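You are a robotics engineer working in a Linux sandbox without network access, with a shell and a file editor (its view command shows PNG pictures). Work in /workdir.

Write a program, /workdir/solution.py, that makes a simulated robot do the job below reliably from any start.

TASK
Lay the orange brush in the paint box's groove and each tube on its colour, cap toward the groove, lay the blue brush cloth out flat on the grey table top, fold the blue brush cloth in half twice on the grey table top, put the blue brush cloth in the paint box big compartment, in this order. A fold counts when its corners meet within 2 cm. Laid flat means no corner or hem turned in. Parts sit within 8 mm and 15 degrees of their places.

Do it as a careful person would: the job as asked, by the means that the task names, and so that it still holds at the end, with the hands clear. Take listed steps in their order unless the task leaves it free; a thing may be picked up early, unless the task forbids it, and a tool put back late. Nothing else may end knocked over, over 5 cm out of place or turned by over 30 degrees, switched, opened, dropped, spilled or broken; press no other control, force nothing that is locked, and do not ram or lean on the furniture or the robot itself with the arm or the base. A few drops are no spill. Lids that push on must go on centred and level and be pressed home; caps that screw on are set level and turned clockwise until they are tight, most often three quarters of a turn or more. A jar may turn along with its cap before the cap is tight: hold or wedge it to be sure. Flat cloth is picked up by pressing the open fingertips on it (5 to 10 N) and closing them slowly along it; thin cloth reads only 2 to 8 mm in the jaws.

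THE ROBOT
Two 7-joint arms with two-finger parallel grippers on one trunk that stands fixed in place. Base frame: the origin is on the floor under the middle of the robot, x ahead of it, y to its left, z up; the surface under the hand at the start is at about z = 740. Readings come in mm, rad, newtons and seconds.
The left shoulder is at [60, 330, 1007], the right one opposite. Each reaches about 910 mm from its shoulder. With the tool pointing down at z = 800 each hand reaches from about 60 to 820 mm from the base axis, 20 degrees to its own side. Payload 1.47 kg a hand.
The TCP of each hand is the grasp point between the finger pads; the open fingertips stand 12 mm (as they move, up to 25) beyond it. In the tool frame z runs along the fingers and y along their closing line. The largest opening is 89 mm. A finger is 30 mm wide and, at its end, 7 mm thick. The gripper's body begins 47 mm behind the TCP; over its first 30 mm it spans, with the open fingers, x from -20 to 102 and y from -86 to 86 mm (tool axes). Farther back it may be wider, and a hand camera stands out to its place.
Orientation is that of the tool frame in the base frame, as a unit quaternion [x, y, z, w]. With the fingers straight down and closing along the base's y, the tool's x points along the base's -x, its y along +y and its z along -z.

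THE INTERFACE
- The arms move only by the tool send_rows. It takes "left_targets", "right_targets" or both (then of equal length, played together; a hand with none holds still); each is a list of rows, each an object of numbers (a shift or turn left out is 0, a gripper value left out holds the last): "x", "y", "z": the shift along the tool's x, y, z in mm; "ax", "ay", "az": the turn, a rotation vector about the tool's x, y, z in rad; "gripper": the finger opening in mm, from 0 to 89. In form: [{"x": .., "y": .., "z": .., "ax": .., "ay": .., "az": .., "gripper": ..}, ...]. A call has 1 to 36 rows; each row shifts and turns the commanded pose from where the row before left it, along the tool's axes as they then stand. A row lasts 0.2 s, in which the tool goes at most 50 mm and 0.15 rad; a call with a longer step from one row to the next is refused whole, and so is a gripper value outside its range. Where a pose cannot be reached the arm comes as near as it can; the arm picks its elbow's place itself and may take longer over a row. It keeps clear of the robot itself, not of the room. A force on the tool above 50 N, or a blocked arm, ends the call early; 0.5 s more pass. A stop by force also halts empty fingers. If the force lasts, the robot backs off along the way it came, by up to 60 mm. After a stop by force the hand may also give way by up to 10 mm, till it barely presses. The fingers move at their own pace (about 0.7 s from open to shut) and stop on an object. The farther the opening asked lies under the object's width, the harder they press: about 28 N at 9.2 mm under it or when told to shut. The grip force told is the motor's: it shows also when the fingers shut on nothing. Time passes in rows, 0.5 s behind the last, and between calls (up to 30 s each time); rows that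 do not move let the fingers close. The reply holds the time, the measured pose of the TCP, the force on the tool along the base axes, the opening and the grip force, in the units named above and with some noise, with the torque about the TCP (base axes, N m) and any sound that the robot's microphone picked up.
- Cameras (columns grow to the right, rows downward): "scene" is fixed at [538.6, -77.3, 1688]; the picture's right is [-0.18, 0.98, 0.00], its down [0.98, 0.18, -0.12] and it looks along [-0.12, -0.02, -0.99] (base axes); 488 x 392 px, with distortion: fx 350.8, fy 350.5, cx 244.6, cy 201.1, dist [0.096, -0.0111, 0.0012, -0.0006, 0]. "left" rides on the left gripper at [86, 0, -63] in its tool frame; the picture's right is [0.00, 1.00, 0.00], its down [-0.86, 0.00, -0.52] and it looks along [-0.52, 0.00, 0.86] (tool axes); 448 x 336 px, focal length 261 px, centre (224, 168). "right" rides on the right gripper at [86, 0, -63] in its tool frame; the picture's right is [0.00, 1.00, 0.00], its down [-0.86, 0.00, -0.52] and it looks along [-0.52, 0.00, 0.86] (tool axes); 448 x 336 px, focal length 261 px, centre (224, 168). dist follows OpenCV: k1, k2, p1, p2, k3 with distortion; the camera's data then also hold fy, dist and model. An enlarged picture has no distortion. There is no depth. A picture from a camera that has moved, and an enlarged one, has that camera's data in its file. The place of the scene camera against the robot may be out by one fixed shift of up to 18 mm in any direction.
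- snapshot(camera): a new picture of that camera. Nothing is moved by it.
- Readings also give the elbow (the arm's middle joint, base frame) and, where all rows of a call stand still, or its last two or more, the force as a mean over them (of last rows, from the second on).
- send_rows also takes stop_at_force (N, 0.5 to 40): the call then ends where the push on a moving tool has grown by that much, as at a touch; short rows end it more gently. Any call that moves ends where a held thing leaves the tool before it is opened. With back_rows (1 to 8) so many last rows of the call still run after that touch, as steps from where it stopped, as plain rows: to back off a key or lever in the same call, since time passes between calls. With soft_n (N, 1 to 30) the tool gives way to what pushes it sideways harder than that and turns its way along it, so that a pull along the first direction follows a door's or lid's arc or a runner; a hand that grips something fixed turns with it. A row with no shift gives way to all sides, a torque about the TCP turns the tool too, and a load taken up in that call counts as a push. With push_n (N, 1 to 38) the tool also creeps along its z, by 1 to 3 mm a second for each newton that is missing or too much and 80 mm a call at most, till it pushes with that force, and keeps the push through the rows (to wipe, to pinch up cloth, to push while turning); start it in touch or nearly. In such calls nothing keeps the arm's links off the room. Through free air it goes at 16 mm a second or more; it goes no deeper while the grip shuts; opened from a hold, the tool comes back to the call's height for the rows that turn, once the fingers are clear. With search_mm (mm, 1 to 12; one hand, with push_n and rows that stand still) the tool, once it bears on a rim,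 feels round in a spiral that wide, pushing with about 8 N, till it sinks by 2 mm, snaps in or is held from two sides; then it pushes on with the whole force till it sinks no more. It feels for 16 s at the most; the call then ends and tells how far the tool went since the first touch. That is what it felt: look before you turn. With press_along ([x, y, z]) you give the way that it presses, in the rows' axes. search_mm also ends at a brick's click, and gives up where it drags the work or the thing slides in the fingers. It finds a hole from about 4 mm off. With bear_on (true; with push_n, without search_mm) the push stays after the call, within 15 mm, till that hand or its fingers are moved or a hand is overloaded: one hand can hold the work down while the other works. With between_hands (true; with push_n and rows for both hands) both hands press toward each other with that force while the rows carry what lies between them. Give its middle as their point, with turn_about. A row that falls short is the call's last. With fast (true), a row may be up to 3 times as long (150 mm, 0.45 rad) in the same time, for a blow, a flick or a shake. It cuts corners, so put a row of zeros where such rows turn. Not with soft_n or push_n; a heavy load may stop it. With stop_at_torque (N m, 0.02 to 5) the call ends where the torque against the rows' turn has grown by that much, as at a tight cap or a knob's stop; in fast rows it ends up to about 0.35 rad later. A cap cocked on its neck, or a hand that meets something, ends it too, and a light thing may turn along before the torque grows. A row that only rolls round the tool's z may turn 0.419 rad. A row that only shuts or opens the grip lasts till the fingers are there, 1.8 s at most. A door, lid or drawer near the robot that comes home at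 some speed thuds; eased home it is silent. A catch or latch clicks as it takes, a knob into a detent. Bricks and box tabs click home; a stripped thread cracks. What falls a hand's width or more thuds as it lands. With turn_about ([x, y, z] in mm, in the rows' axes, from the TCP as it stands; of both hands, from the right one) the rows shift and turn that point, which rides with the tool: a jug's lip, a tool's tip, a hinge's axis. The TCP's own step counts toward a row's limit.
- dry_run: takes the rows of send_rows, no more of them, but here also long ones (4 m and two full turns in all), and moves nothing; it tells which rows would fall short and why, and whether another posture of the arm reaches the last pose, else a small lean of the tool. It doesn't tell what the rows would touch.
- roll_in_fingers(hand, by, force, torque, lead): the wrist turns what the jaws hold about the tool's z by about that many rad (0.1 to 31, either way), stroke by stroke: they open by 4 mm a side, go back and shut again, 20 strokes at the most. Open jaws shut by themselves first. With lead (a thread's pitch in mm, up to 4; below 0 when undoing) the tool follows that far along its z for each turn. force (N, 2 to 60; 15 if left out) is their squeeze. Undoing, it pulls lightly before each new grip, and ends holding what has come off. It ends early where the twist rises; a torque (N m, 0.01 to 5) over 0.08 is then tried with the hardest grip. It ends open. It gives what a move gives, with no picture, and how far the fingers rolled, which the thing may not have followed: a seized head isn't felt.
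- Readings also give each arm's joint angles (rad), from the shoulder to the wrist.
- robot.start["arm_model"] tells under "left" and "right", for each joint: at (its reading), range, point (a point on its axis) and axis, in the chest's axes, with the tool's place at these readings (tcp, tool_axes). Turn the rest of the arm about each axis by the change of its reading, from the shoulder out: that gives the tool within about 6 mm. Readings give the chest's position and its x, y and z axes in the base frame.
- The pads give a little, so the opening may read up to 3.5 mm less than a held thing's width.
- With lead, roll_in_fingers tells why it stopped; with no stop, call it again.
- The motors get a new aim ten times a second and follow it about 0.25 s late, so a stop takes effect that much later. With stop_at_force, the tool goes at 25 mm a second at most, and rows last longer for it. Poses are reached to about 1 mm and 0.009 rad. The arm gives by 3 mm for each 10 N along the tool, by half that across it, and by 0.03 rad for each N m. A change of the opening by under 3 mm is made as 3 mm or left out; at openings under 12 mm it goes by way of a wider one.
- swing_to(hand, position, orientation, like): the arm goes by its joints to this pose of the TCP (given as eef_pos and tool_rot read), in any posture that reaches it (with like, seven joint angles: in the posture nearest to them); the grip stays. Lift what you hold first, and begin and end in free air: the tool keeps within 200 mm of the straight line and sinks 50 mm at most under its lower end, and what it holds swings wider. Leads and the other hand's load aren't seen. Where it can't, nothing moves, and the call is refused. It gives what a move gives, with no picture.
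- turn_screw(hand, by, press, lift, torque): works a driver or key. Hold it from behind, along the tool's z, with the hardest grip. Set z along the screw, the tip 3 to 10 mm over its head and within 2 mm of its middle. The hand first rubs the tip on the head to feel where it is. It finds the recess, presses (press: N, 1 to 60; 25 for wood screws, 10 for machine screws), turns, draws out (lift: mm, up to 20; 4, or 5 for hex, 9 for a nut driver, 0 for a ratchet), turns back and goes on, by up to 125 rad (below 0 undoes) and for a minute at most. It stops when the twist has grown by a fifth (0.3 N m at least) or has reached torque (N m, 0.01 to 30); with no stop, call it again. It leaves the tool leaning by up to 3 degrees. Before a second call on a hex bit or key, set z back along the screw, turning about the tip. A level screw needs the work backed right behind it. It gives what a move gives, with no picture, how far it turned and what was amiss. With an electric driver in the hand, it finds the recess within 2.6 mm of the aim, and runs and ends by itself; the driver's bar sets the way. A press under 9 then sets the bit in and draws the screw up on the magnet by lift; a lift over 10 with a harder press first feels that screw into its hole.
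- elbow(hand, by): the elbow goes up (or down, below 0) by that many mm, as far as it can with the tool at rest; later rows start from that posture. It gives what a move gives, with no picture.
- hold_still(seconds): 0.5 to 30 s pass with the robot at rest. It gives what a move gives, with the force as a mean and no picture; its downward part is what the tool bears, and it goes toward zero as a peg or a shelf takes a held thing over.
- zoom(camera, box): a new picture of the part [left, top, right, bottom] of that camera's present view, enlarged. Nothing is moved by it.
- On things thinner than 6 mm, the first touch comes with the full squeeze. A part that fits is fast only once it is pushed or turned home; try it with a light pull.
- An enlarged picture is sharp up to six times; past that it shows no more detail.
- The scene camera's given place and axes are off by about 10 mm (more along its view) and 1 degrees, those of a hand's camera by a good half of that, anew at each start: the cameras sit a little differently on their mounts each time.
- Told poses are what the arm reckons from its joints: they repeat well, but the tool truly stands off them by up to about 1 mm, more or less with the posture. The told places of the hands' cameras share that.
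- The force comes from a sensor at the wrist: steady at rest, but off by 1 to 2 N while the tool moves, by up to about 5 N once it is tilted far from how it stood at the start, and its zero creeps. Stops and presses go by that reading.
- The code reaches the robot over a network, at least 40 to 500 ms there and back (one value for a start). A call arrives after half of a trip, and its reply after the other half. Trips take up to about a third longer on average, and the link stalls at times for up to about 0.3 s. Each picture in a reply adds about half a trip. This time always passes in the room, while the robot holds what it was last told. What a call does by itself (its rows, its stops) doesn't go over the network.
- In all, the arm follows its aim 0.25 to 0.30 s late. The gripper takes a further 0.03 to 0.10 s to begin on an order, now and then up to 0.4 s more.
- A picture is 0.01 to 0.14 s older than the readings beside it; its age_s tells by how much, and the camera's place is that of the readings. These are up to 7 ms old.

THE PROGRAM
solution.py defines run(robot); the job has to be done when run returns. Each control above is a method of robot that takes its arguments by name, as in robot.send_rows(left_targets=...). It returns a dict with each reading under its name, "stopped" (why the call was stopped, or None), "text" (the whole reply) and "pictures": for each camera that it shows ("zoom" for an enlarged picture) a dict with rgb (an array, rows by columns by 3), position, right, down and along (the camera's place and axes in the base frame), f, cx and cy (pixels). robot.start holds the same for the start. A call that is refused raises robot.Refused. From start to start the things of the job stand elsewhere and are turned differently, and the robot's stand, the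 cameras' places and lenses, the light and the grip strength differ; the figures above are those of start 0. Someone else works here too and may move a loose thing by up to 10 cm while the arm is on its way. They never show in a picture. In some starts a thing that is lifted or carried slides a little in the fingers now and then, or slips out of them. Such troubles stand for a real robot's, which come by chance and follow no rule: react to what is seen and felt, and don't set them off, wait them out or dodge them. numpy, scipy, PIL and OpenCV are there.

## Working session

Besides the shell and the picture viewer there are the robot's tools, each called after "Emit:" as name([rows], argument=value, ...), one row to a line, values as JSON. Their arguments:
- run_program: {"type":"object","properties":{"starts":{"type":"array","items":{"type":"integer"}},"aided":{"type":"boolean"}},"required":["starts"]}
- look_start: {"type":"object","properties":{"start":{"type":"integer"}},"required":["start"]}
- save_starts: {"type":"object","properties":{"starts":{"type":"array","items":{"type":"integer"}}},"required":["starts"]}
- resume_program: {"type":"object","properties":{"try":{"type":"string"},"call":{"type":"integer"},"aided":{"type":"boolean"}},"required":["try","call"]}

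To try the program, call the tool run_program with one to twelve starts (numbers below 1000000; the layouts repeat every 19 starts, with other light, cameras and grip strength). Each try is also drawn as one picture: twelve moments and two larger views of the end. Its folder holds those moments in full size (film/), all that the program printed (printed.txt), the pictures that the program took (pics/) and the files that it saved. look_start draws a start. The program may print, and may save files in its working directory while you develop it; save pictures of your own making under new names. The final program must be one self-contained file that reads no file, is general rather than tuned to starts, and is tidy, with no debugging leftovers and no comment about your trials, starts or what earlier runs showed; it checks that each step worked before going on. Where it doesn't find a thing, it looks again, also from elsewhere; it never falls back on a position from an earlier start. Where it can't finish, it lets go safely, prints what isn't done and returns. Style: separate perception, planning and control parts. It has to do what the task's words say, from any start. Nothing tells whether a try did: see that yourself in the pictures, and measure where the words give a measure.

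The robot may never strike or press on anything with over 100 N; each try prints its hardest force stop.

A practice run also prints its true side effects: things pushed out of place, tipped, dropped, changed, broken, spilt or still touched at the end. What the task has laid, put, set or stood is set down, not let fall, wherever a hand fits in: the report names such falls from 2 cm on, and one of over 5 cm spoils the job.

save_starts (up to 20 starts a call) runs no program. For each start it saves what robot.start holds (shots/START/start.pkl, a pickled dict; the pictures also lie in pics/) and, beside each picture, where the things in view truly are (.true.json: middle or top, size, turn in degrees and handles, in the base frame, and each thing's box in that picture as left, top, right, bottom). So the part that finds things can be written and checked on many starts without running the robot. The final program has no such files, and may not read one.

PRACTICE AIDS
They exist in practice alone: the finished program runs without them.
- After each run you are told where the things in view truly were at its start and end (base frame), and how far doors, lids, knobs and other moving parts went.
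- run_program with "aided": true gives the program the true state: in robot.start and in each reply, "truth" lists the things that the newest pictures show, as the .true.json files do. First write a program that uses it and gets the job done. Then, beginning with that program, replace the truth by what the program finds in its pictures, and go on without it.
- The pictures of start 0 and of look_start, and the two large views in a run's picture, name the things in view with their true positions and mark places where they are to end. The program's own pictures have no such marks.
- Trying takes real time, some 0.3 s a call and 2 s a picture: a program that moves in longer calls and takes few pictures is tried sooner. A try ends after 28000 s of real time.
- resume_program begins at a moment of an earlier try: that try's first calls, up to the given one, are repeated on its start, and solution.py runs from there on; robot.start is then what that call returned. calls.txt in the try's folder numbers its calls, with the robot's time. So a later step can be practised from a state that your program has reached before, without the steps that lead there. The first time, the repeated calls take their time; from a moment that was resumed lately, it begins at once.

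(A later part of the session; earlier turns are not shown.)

View /workdir/v/a.png

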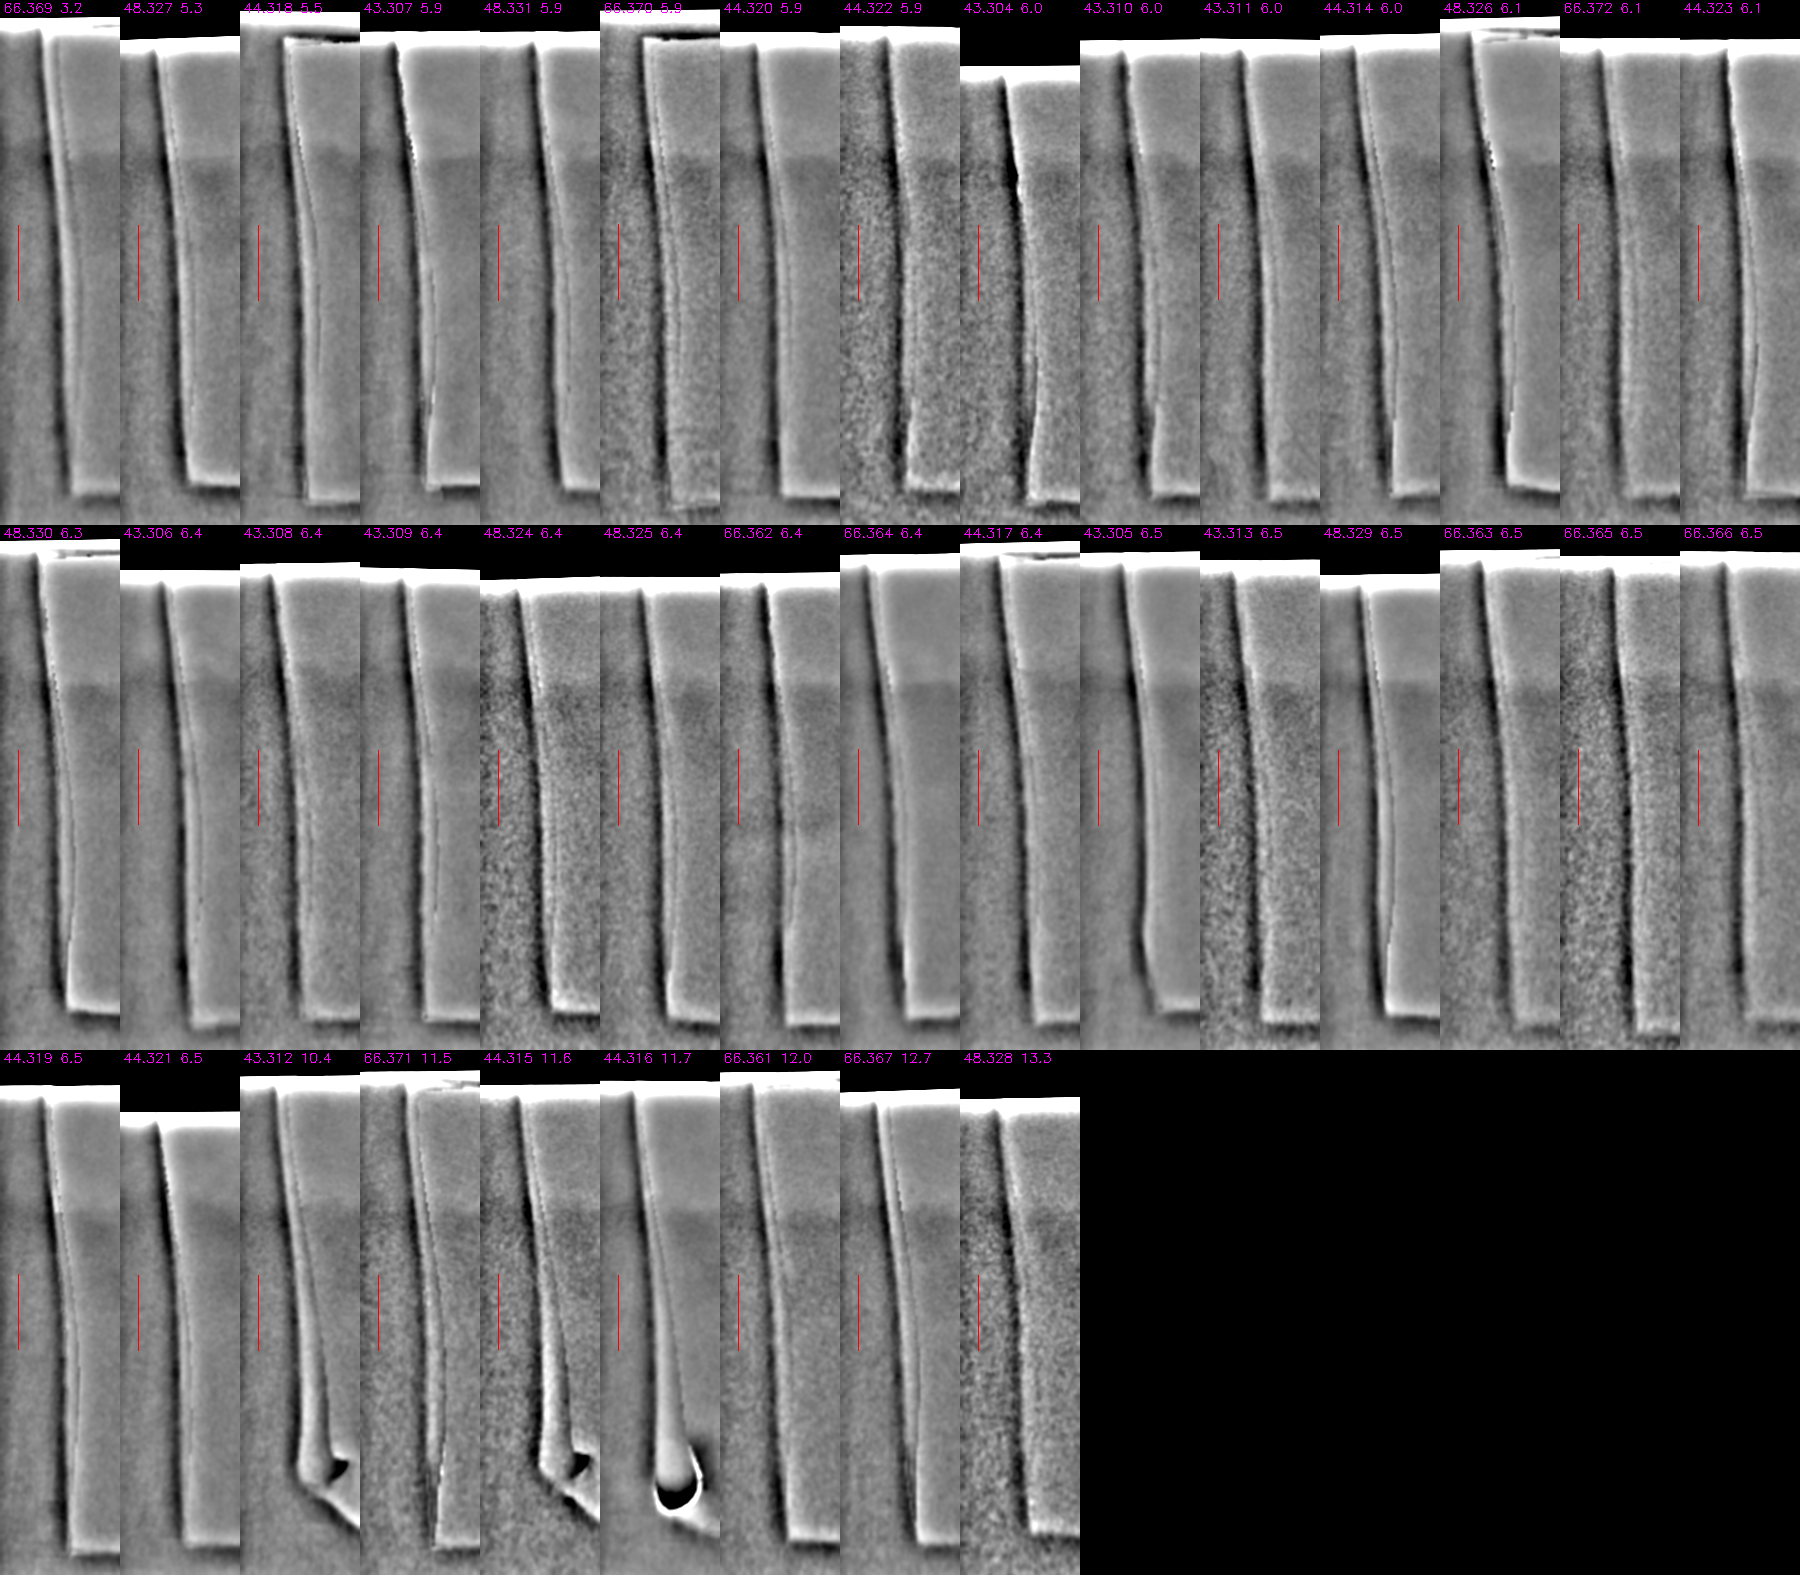

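```bash
cd /workdir && wc -l src/*.py && cat src/f_plan.py
```

```text
  128 src/a_head.py
  189 src/b_view.py
  156 src/c_box.py
   78 src/d_parts.py
  141 src/e_cloth.py
  484 src/f_plan.py
  215 src/g_control.py
  293 src/h_job.py
 1684 total
# ======================================================================================================================
# Planning
# ======================================================================================================================

HOVER_Z = TABLE_Z + 125.0
TRAVEL_Z = TABLE_Z + 260.0


def lean_matrix(lean):
    return Rotation.from_rotvec([lean[1], -lean[0], 0.0]).as_matrix()


class Pose:
    """A pose of the TCP. The yaw is the heading of the tool's -x with the fingers down, counted on through full turns
    as the wrist does; the lean is the way and angle by which the fingers point off the vertical."""

    def __init__(self, p, yaw, lean=(0.0, 0.0), opening=None):
        self.p = np.array(p, float)
        self.yaw = float(yaw)
        self.lean = np.array(lean, float)
        self.opening = opening

    @property
    def axes(self):
        c, s = heading(self.yaw)
        return lean_matrix(self.lean) @ np.array([[-c, -s, 0.0], [-s, c, 0.0], [0.0, 0.0, -1.0]])

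    def at_height(self, z, opening=None):
        return Pose(at(self.p, z), self.yaw, self.lean, opening)

    def raised(self, dz, opening=None):
        return self.at_height(self.p[2] + dz, opening)

    def toward(self, other, share):
        return Pose(self.p + (other.p - self.p) * share, self.yaw + (other.yaw - self.yaw) * share,
                    self.lean + (other.lean - self.lean) * share, other.opening)


def finger_length(opening):
    """How far the fingertips stand beyond the TCP; they swing on links, and reach farthest when nearly shut."""
    return math.sqrt(55.0 ** 2 - (opening / 2 - 9) ** 2) - 30.04


def wrist_middle(hand, xy):
    """The yaw in the middle of the wrist's range, which is a little under a full turn wide."""
    return angle_of(np.asarray(xy)[:2] - SHOULDER[hand][:2]) + SIDE[hand] * PI


def wrist_yaw(hand, xy, yaw):
    middle = wrist_middle(hand, xy)
    return middle + wrap(yaw - middle)


def reach_lean(hand, p):
    """The least outward lean of the fingers with which the arm reaches a point."""
    out = np.asarray(p)[:2] - SHOULDER[hand][:2]
    for lean in np.arange(0.0, 1.0, 0.02):
        c, s = heading(lean)
        if math.hypot(np.linalg.norm(out) - 247 * s - 76 * c, p[2] + 247 * c - 76 * s - SHOULDER[hand][2]) < 638:
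            break
    return unit(out) * lean


def air_pose(hand, xy, z, yaw, opening=None):
    return Pose(at(xy, z), yaw, reach_lean(hand, at(xy, z)), opening)


def tip_pose(hand, xy, z, yaw, span, lean=(0.0, 0.0), opening=None):
    """The pose that has the middle of the fingertips, span apart, over xy and their lowest edge at z."""
    pose = Pose((0, 0, 0), yaw, reach_lean(hand, at(xy, z + 24)) + lean, opening)
    axes = pose.axes
    pose.p = at(xy, z + abs(axes[2, 0]) * 15 + abs(axes[2, 1]) * (span / 2 + 7)) - axes[:, 2] * finger_length(span)
    return pose


def camera_pose(hand, xy, height, yaw=PI, lean=CAMERA_LEAN):
    """The pose that has the hand's camera that high over a point; at the full lean it looks straight down."""
    pose = Pose((0, 0, 0), wrist_yaw(hand, xy, yaw), -heading(yaw) * lean, OPEN)
    pose.p = at(xy, TABLE_Z + height) - pose.axes @ CAMERA_IN_TOOL
    return pose


def easy_posture(hand, pose):
    """Joint angles with the elbow over the line from the shoulder to the hand, far from the joints' ends."""
    azimuth = angle_of(pose.p[:2] - SHOULDER[hand][:2])
    return [-SIDE[hand] * azimuth, 0.3, 0.0, 1.6, 0.0, 1.4, SIDE[hand] * (pose.yaw - wrist_middle(hand, pose.p))]


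def rest_pose(hand, yaw=None):
    """Out of the other hand's way and of the cameras' view."""
    xy = SHOULDER[hand][:2] + (270, 230 * SIDE[hand])
    middle = wrist_middle(hand, xy)
    return Pose(at(xy, TRAVEL_Z), middle if yaw is None else np.clip(yaw, middle - 2.6, middle + 2.6), opening=OPEN)


def calibration_poses(hand, box):
    """Views of the labels from different heights and sides, after the one from straight above."""
    def over(u, v, height, turn, lean):
        return camera_pose(hand, box.to_base((u, v)), height, box.yaw + turn, lean)

    if hand == "left":
        return [over(-75, -60, 240, PI / 2, 0.25), over(-20, 0, 190, PI, 0.0), over(-75, 60, 240, -PI / 2, 0.25)]
    return [over(-75, 40, 240, -PI / 2, 0.25)]


# ---- The brush and the tubes ----

def part_goal(name, place, box, slots):
    if name == BRUSH:
        return box.moved(GROOVE_U, 0, PI / 2 if wrap(place.yaw - box.yaw) > 0 else -PI / 2)
    return box.moved(SLOT_U, SLOT_V[slots[name]])


def sits_at(name, place, goal, mm, rad):
    return place.near(goal, mm, rad, PI if name == BRUSH else 2 * PI)


def half_length(name):
    return BRUSH_HALF if name == BRUSH else TUBE_HALF


def part_section(name, along):
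    """The height of the axis, the half width and the half height along a part that lies on the box's floor."""
    if name == BRUSH:
        return BRUSH_Z, brush_half_width(along), brush_half_width(along)
    return TUBE_Z + 0.13 * along, tube_half_width(along), np.interp(along, (-47, 0, 34, 40), (1, 8, 12.5, 9))


def part_points(name, place):
    """Points under the middle of a part."""
    along = np.arange(4 - half_length(name), half_length(name) - 4, 2.0)
    return place.to_base(np.vstack([np.c_[along, share * part_section(name, along)[1]]
                                    for share in np.linspace(-0.7, 0.7, 5)]))


def part_faces(name, place, points):
    """For points of the plane: where along a part they lie, and the heights of its two sides (NaN beside it)."""
    along, across = place.to_own(points).T
    axis, width, height = part_section(name, along)
    depth = np.where((abs(along) < half_length(name)) & (abs(across) < width), height, np.nan)
    depth *= np.sqrt(np.maximum(1 - (across / width) ** 2, 0))
    return along, np.maximum(axis - depth, FLOOR_Z), axis + depth


def box_height(box, points):
    """The height of the box's top surface, or of the table, at points of the plane."""
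    u, v = box.to_own(points).T
    out = np.maximum(abs(u) - BOX_HALF[0], abs(v) - BOX_HALF[1])
    rib = (abs(u[:, None] - STRIP_U).min(1) < 1.5) | ((u < STRIP_U[0]) & (abs(v[:, None] - DIVIDER_V).min(1) < 1.5))
    return np.select([out > 0, out > -BOX_WALL, rib], [TABLE_Z, RIM_Z, RIB_Z], FLOOR_Z)


class Layout:
    """The box and the parts in and round it, as a height map. Of two parts that overlap, the later one is on top."""

    def __init__(self, box, parts):
        self.box = box
        self.parts = {}
        self.rises = {}
        for name, place in parts.items():
            self.rises[name] = self._resting_rise(name, place)
            self.parts[name] = place

    def _resting_rise(self, name, place):
        """How far above the box's floor a part rests on what is under it, as a function of the place along it."""
        points = part_points(name, place)
        along, under, _ = part_faces(name, place, points)
        slopes = np.linspace(-0.4, 0.4, 81)
        middles = (self.height(points) - under - slopes[:, None] * along).max(1)
        best = np.argmin(middles + 5 * abs(slopes))
        return np.poly1d([slopes[best], middles[best]])

    def top(self, name, points):
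        along, _, upper = part_faces(name, self.parts[name], points)
        return np.nan_to_num(upper + self.rises[name](along), nan=TABLE_Z)

    def height(self, points, without=None):
        return np.max([box_height(self.box, points)]
                      + [self.top(name, points) for name in self.parts if name != without], 0)

    def is_free(self, name, place):
        """Whether no other part takes up that place."""
        points = part_points(name, place)
        return np.mean(self.height(points, name) > box_height(self.box, points)) < 0.03

    def is_covered(self, name):
        points = part_points(name, self.parts[name])
        return any(np.mean(self.top(other, points) > self.top(name, points) + 5) > 0.03 for other in self.parts)

    def lowest_tips(self, name, grip, opening, margin):
        """How low the fingertips can go and shut at a grip. A finger is 7 mm thick at its end, and 13 from 8 mm up."""
        lowest = []
        for thickness, above in ((7.0, 0.0), (13.0, 8.0)):
            across = np.linspace(0.3 * opening, opening / 2 + thickness + margin, 12)
            points = grip.to_base(grid(np.linspace(-15 - margin, 15 + margin, 17), np.r_[across, -across]))
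            lowest.append(self.height(points, name).max() + 1.5 - above)
        return max(lowest)


class Hold(NamedTuple):
    """Where the fingers' middle stands along a part and where they touch it, how far below its axis their tips go, and
    by how much they may stay higher than that."""
    along: float
    touch: float
    depth: float
    slack: float


BRUSH_HOLDS = [Hold(along, math.copysign(max(abs(along) - 15, 0), along), 2.5, 2.0)
               for along in (0, 15, -15, 30, -30, 50, -50)]
TUBE_HOLDS = [Hold(along, along - 15, 2.0, 1.5) for along in (16, 8, 24, 0)] + [Hold(55, 46, 5.0, 3.5)]

# How much wider than the part the fingers open, and how far off its axis they stand. The brush rolls out of their way.
BRUSH_FITS = grid((7, 5), np.arange(-6, 6.1, 1.0))
TUBE_FITS = [(play, share * play) for play, share in grid((12, 8, 5), (0.0, -0.25, 0.25, -0.45, 0.45))]


class Transfer(NamedTuple):
    """How a part is taken, carried and laid down. A touch may stop the fingers up to slack above the taking pose."""
    take: Pose
    slack: float
    opening: float
    width: float
    way: list
    lay: Pose


def plan_transfer(hand, name, layout, goal, misses, crowding):
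    """The best way to bring a part to its goal, or None where the fingers have no room. After misses they try another
    hold, and deeper. With some crowding (mm) they may come down on the flanks of other things and wedge them aside."""
    place, rise = layout.parts[name], layout.rises[name]
    holds, fits = (BRUSH_HOLDS, BRUSH_FITS) if name == BRUSH else (TUBE_HOLDS, TUBE_FITS)
    liked = (0, 0, 50, -50) if name == BRUSH else (16, 55)
    options = []
    for hold in holds:
        axis, half_width, _ = part_section(name, hold.touch)
        width, above = 2 * float(half_width), rise(hold.touch)
        deep = axis + above - hold.depth
        lay_cost, spot, lay_tips = min(lay_options(name, layout, goal, hold.along, width), key=lambda option: option[0])
        for play, shift in fits:
            grip = place.moved(hold.along, shift)
            lack = layout.lowest_tips(name, grip, width + play, 1.5) - deep
            if lack <= hold.slack + crowding and wrist_yaws(hand, grip, spot):
                tips = deep + np.clip(lack, -np.clip(above, 0, min(5 + 3 * misses, 12)), hold.slack)
                cost = (0.15 * abs(hold.along - liked[misses % len(liked)]) - 0.5 * play + 0.4 * abs(shift)
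                        + max(lack, 0) + lay_cost)
                options.append((cost, grip, tips, spot, max(lay_tips, tips - above + 1.0), play, width,
                                deep + hold.slack))
    if not options:
        return None
    _, grip, tips, spot, lay_tips, play, width, highest = min(options, key=lambda option: option[0])
    yaws = wrist_yaws(hand, grip, spot)
    take = air_pose(hand, grip.xy, tips + finger_length(width), yaws[0])
    lay = air_pose(hand, spot.xy, lay_tips + finger_length(width), yaws[1])
    lift = max(32.0 - rise([-half_length(name), half_length(name)]).min(), 12.0)
    way = carrying_way(hand, layout.box, take, lay, max(take.p[2] + lift, RIM_Z + 4 + finger_length(width)))
    return Transfer(take, max(highest - tips, 1.5) + crowding, width + play, width, way, lay)


def carrying_way(hand, box, take, lay, z):
    """Low, and well inside the walls while the hand turns, so that a part that slips falls neither far nor out."""
    u, v = box.to_own(take.toward(lay, 0.6).p)
    clear_v = BOX_HALF[1] - 70 * min(abs(lay.yaw - take.yaw), 1.0)
    turned = air_pose(hand, box.to_base((u, np.clip(v, -clear_v, clear_v))), z, take.toward(lay, 0.8).yaw)
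    return [take.at_height(z), turned, lay.at_height(z)]


def wrist_yaws(hand, grip, spot):
    """The yaws for taking and laying a part, both within the wrist's range, or None."""
    for flip in (PI, 0.0):
        yaws = [wrist_yaw(hand, place.xy, place.yaw + flip) for place in (grip, spot)]
        if all(abs(yaw - wrist_middle(hand, place.xy)) < PI - 0.2 for yaw, place in zip(yaws, (grip, spot))):
            return yaws
    return None


def lay_options(name, layout, goal, along, width):
    """(cost, place of the grip, fingertip height): by a wall a tube is turned a little to make room for a finger."""
    for aside in (0.0,) if name == BRUSH else (0.0, 5.0, -5.0):
        spot = goal.moved(along, aside, aside / (TUBE_HALF + along) if aside else 0.0)
        tips = max(RIB_Z + 1.5, layout.lowest_tips(name, spot, width + 4, 0.3))
        yield 0.7 * abs(aside) + 0.5 * (tips - RIB_Z), spot, tips


def plan_nudge(name, layout, goal):
    """For a part in its own groove or slot but not far enough along: (fingertip track, its height), or
    None."""
    place, rise = layout.parts[name], layout.rises[name](16.0)
    along, across = goal.to_own(place.xy)
    if not (3 < abs(along) < 30 and abs(across) < 7 and rise < 5 and sits_at(name, place, goal, 31, 0.15)):
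        return None
    axis, _, height = part_section(name, 16.0)
    return [place.to_base((16, 0)), place.to_base((16, 0)) - along * goal.axes[0]], axis + height + rise


# ---- The cloth ----

SPINE_X = 414.0


def covers_box(cloth, box, margin=10.0):
    return bool(np.any(np.all(abs(box.to_own(cloth.rim)) < BOX_HALF + margin, axis=1)))


def tracks_off_box(cloth, box):
    """For each hand, where it presses on the cloth beyond the box and where it slides to, to draw the cloth off."""
    own = box.to_own(cloth.corners)
    aside = np.clip(cloth.centre[1] - 60, -100, 90) - cloth.centre[1]
    tracks = {}
    for hand, near, far in (("left", NEAR_LEFT, FAR_LEFT), ("right", NEAR_RIGHT, FAR_RIGHT)):
        hem = own[far] - own[near]
        press = (own[near] + hem * max(BOX_HALF[0] + 69 - own[near][0], 25) / hem[0]
                 - SIDE[hand] * 45 * left_of(unit(hem)))
        tracks[hand] = list(box.to_base([press, press + (max(BOX_HALF[0] + 52 - own[near][0], 0), aside)]))
    return tracks


def folding_place(box):
    """The middle of the flat cloth's near hem: to the right of the box, where both hands reach all of the cloth."""
    y = box.to_base(BOX_HALF * [(1, -1), (-1, -1)])[:, 1].min() - 43 - CLOTH_SIDES[1] / 2
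    return np.array([260.0 if y < -230 else 280.0, y])


def bezier(points, count):
    points, order = np.array(points, float), len(points) - 1
    return [sum(math.comb(order, i) * t ** i * (1 - t) ** (order - i) * points[i] for i in range(order + 1))
            for t in np.linspace(0, 1, count)]


def tracks_to_spread(cloth, goal):
    """For each hand, a track from a near corner: round the box, then toward the robot, which draws the cloth flat."""
    left, right = cloth.inside(NEAR_LEFT, 22, 20), cloth.inside(NEAR_RIGHT, 20, 22)
    start, end = (left + right) / 2, goal + (20, 0)
    bend = (start[0], end[1] - np.clip(start[1] - end[1], -10, 10))
    middles = bezier([start, bend, bend, (max(start[0] - 60, end[0]), end[1])], 5) + [end]
    spans = np.linspace(distance(left, right) / 2, CLOTH_SIDES[1] / 2 - 22.5, len(middles))
    angles = np.linspace(angle_of(left - right), PI / 2, len(middles))
    return {hand: [m + SIDE[hand] * s * heading(a) for m, s, a in zip(middles, spans, angles)] for hand in HANDS}


def tracks_to_smooth(cloth):
    """For each hand, a track from a far corner, away from the robot and out to the cloth's full width."""
    left, right = cloth.inside(FAR_LEFT, 22, 25), cloth.inside(FAR_RIGHT, 25, 22)
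    end, span = (left + right) / 2 + (80, 0), np.array([0, CLOTH_SIDES[1] / 2 - 25])
    return {"left": [left, end + span], "right": [right, end - span]}


def pat(hand, xy, yaw):
    """The shut fingers come down on a pucker of the cloth, and go up again."""
    return [tip_pose(hand, xy, TABLE_Z + up, yaw, 0, opening=0) for up in (55, 55, 50, 14, 6, 2, 2, 8, 100)]


class Pinch(NamedTuple):
    """How a hand takes up flat cloth: where, along which line and from what opening its fingers shut, and between what
    limits they read when they have all the layers evenly. Set on the cloth, two fingers raise a ridge of its top layer
    alone. At an edge, the outer finger stands on the table and pushes all layers against the inner one."""
    hand: str
    held: np.ndarray
    inward: np.ndarray
    yaw: float
    opening: float
    at_edge: bool
    force: float
    reads: tuple

    def middle(self, opening):
        return self.held - self.at_edge * self.inward * (max(opening, 6.0) / 2 - 3.0)

    def pose(self, opening, dz=0.0):
        lean = self.at_edge * self.inward * math.asin(2.0 / (max(opening, 24.0) + 7))
        return tip_pose(self.hand, self.middle(opening), TABLE_Z + 3 + dz, self.yaw, self.opening, lean, opening)

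    def closing(self):
        poses = [self.pose(opening) for opening in np.r_[np.linspace(self.opening, 0, 9), 0, 0]]
        return [pose.at_height(poses[0].p[2], pose.opening) for pose in poses]

    def undoing(self):
        poses = [self.pose(opening, up) for opening, up in ((20, 6), (35, 6), (self.opening, 8), (self.opening, 60))]
        return poses + pat(self.hand, self.middle(0.8 * self.opening), self.yaw)


def jaw_yaw(line, near):
    """The yaw, nearest to a given one, at which the fingers shut along a line."""
    return near + wrap(angle_of(line) - PI / 2 - near, PI)


class Handling(NamedTuple):
    """One hand's work on the cloth: the pinch, the way with the cloth in hand, and the way out as the fingers open."""
    pinch: Pinch
    way: list
    out: list


# The opening fingers go on over a pinched edge that is laid down, and leave it flat: (ahead, up, lean, opening).
WAY_OUT = ((3, 0, 1, 14), (10, 1, 1, 30), (22, 6, 0.8, 45), (38, 25, 0.4, 45), (38, 100, 0, 45))


def first_fold(cloth):
    """The hands lift the cloth by the middles of its long hems till it hangs doubled, and lay it down toward the robot.
    The pinch is wide, since a short stretch of the cloth is too stiff to rise in a clean ridge."""
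    opening = 56.0
    ahead = unit(cloth.side(FAR_LEFT) - cloth.side(NEAR_RIGHT))
    hang = (CLOTH_SIDES[0] - opening) / 2 + 6
    run = 1.5 * hang

    def handling(hand, middle):
        held = middle + 17 * unit(cloth.centre - middle)
        goal = held + (SPINE_X - cloth.centre[0], 0)
        pinch = Pinch(hand, held, ahead, jaw_yaw(ahead, SIDE[hand] * 1.5 * PI), opening, at_edge=False, force=7,
                      reads=(1.8, OPEN))

        def pose(on, up, lean=0.0, opening=None):
            return tip_pose(hand, goal + on * ahead, TABLE_Z + up, pinch.yaw, opening or 6, -0.4 * lean * ahead,
                            opening)

        way = [tip_pose(hand, held, TABLE_Z + 0.6 * hang, pinch.yaw, 6), pose(-run - 30, hang + 25), pose(-run, hang),
               pose(-0.45 * run, 0.45 * hang, 0.5), pose(-18, 14, 1), pose(0, 8, 1)]
        return Handling(pinch, way, [pose(on, 8 + up, lean, opening) for on, up, lean, opening in WAY_OUT])

    return {"left": handling("left", cloth.middle(FAR_LEFT)), "right": handling("right", cloth.middle(NEAR_RIGHT))}


def unfolding(cloth):
    """The hands lift the doubled cloth by the far corners of its top layer till it hangs open, and lay it down away
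    from the robot."""
    ahead = unit(cloth.side(NEAR_RIGHT) - cloth.side(FAR_LEFT))

    def handling(hand, held):
        pinch = Pinch(hand, held, ahead, jaw_yaw(ahead, SIDE[hand] * 1.5 * PI), opening=48, at_edge=False, force=7,
                      reads=(1.2, OPEN))

        def pose(x, up, opening=None):
            return tip_pose(hand, (x, held[1]), TABLE_Z + up, pinch.yaw, opening or 6, opening=opening)

        way = [pose(held[0] - 90, 130), pose(300, 325), pose(315, 295), pose(655, 30), pose(665, 10)]
        return Handling(pinch, way, [pose(665, up, opening) for up, opening in ((8, 20), (7, 48), (100, 48))])

    return {"left": handling("left", cloth.inside(FAR_LEFT, 45, 22)),
            "right": handling("right", cloth.inside(FAR_RIGHT, 22, 45))}


def second_fold(cloth):
    """One hand takes both layers of the left hem in the middle, turns them over and lays them on the right hem.
    It turns a little on the way, since the stiffer folded edge takes up more length in the bend."""
    bite = 52.0
    inward = unit(cloth.side(NEAR_LEFT) - cloth.side(FAR_RIGHT))
    start = cloth.inside(FAR_LEFT, 90, 0) + (bite - 3) * inward
    end = cloth.inside(FAR_RIGHT, 0, 90) - (bite - 4) * inward
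    pinch = Pinch("right", start, inward, jaw_yaw(inward, -PI), opening=bite + 11, at_edge=True, force=9,
                  reads=(3.0, 9.0))

    def pose(xy, up, share, opening=None):
        return tip_pose("right", xy, TABLE_Z + 10 + up, pinch.yaw + 0.12 * share, opening or 6, -0.75 * share * inward,
                        opening)

    arc = ((0.12, 38), (0.3, 77), (0.5, 90), (0.75, 58), (0.9, 22), (1, 0))
    out = ((3.5, 0, 1, 14), (14, 0.5, 0.8, 35), (26, 1, 0.6, 53), (47, 3, 0.4, 53), (67, 28, 0.2, 53), (47, 90, 0, 53))
    return {"right": Handling(pinch, [pose(start + share * (end - start), up, share) for share, up in arc],
                              [pose(end + on * inward, up, share, opening) for on, up, share, opening in out])}


def carry_to_box(cloth, box):
    """The folded cloth is taken by the corner where its folds cross, which ties all layers together. It is drawn low
    over the box's wall, since they would fan out if it hung, and at last along its diagonal, which sets it straight."""
    bite = 65.0
    corner, tip = cloth.corners[NEAR_LEFT], cloth.corners[FAR_RIGHT]
    inward = unit(tip - corner)
    held = corner + (bite - 3) * inward
    lying = Place(cloth.centre, angle_of(cloth.side(NEAR_RIGHT) - cloth.side(FAR_LEFT)))
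    (u0, v0), (u1, v1) = box.to_own(held), lying.to_own(held) + (COMPARTMENT_U + 6, 5)
    turn = wrap(box.yaw - lying.yaw)
    hand = min(HANDS, key=lambda hand: max(distance(p, SHOULDER[hand][:2]) for p in (held, box.to_base((u1, v1)))))
    yaw = jaw_yaw(inward, wrist_middle(hand, box.to_base((u0, v0 / 2))))
    pinch = Pinch(hand, held, inward, yaw, opening=bite + 8, at_edge=True, force=12, reads=(3.2, OPEN))

    def pose(u, v, up, twist, lean=0.0, opening=None, on=0.0):
        back = heading(angle_of(inward) + turn + twist)
        return tip_pose(hand, box.to_base((u, v)) - on * back, TABLE_Z + up, yaw + turn + twist, opening or 8,
                        0.2 * lean * back, opening)

    way = [pose(u0, v0 + 40, 52, -turn), pose(COMPARTMENT_U, -190, 52, -0.3),
           pose(COMPARTMENT_U + 40, v1 - 120, 52, -0.3), pose(u1 + 17, v1 - 15, 47, 0.12), pose(u1, v1, 18, 0.12, 1)]
    out = [pose(u1, v1, 18 + up, 0.12, lean, opening, on) for on, up, lean, opening in WAY_OUT]
    return {hand: Handling(pinch, way, out)}
```

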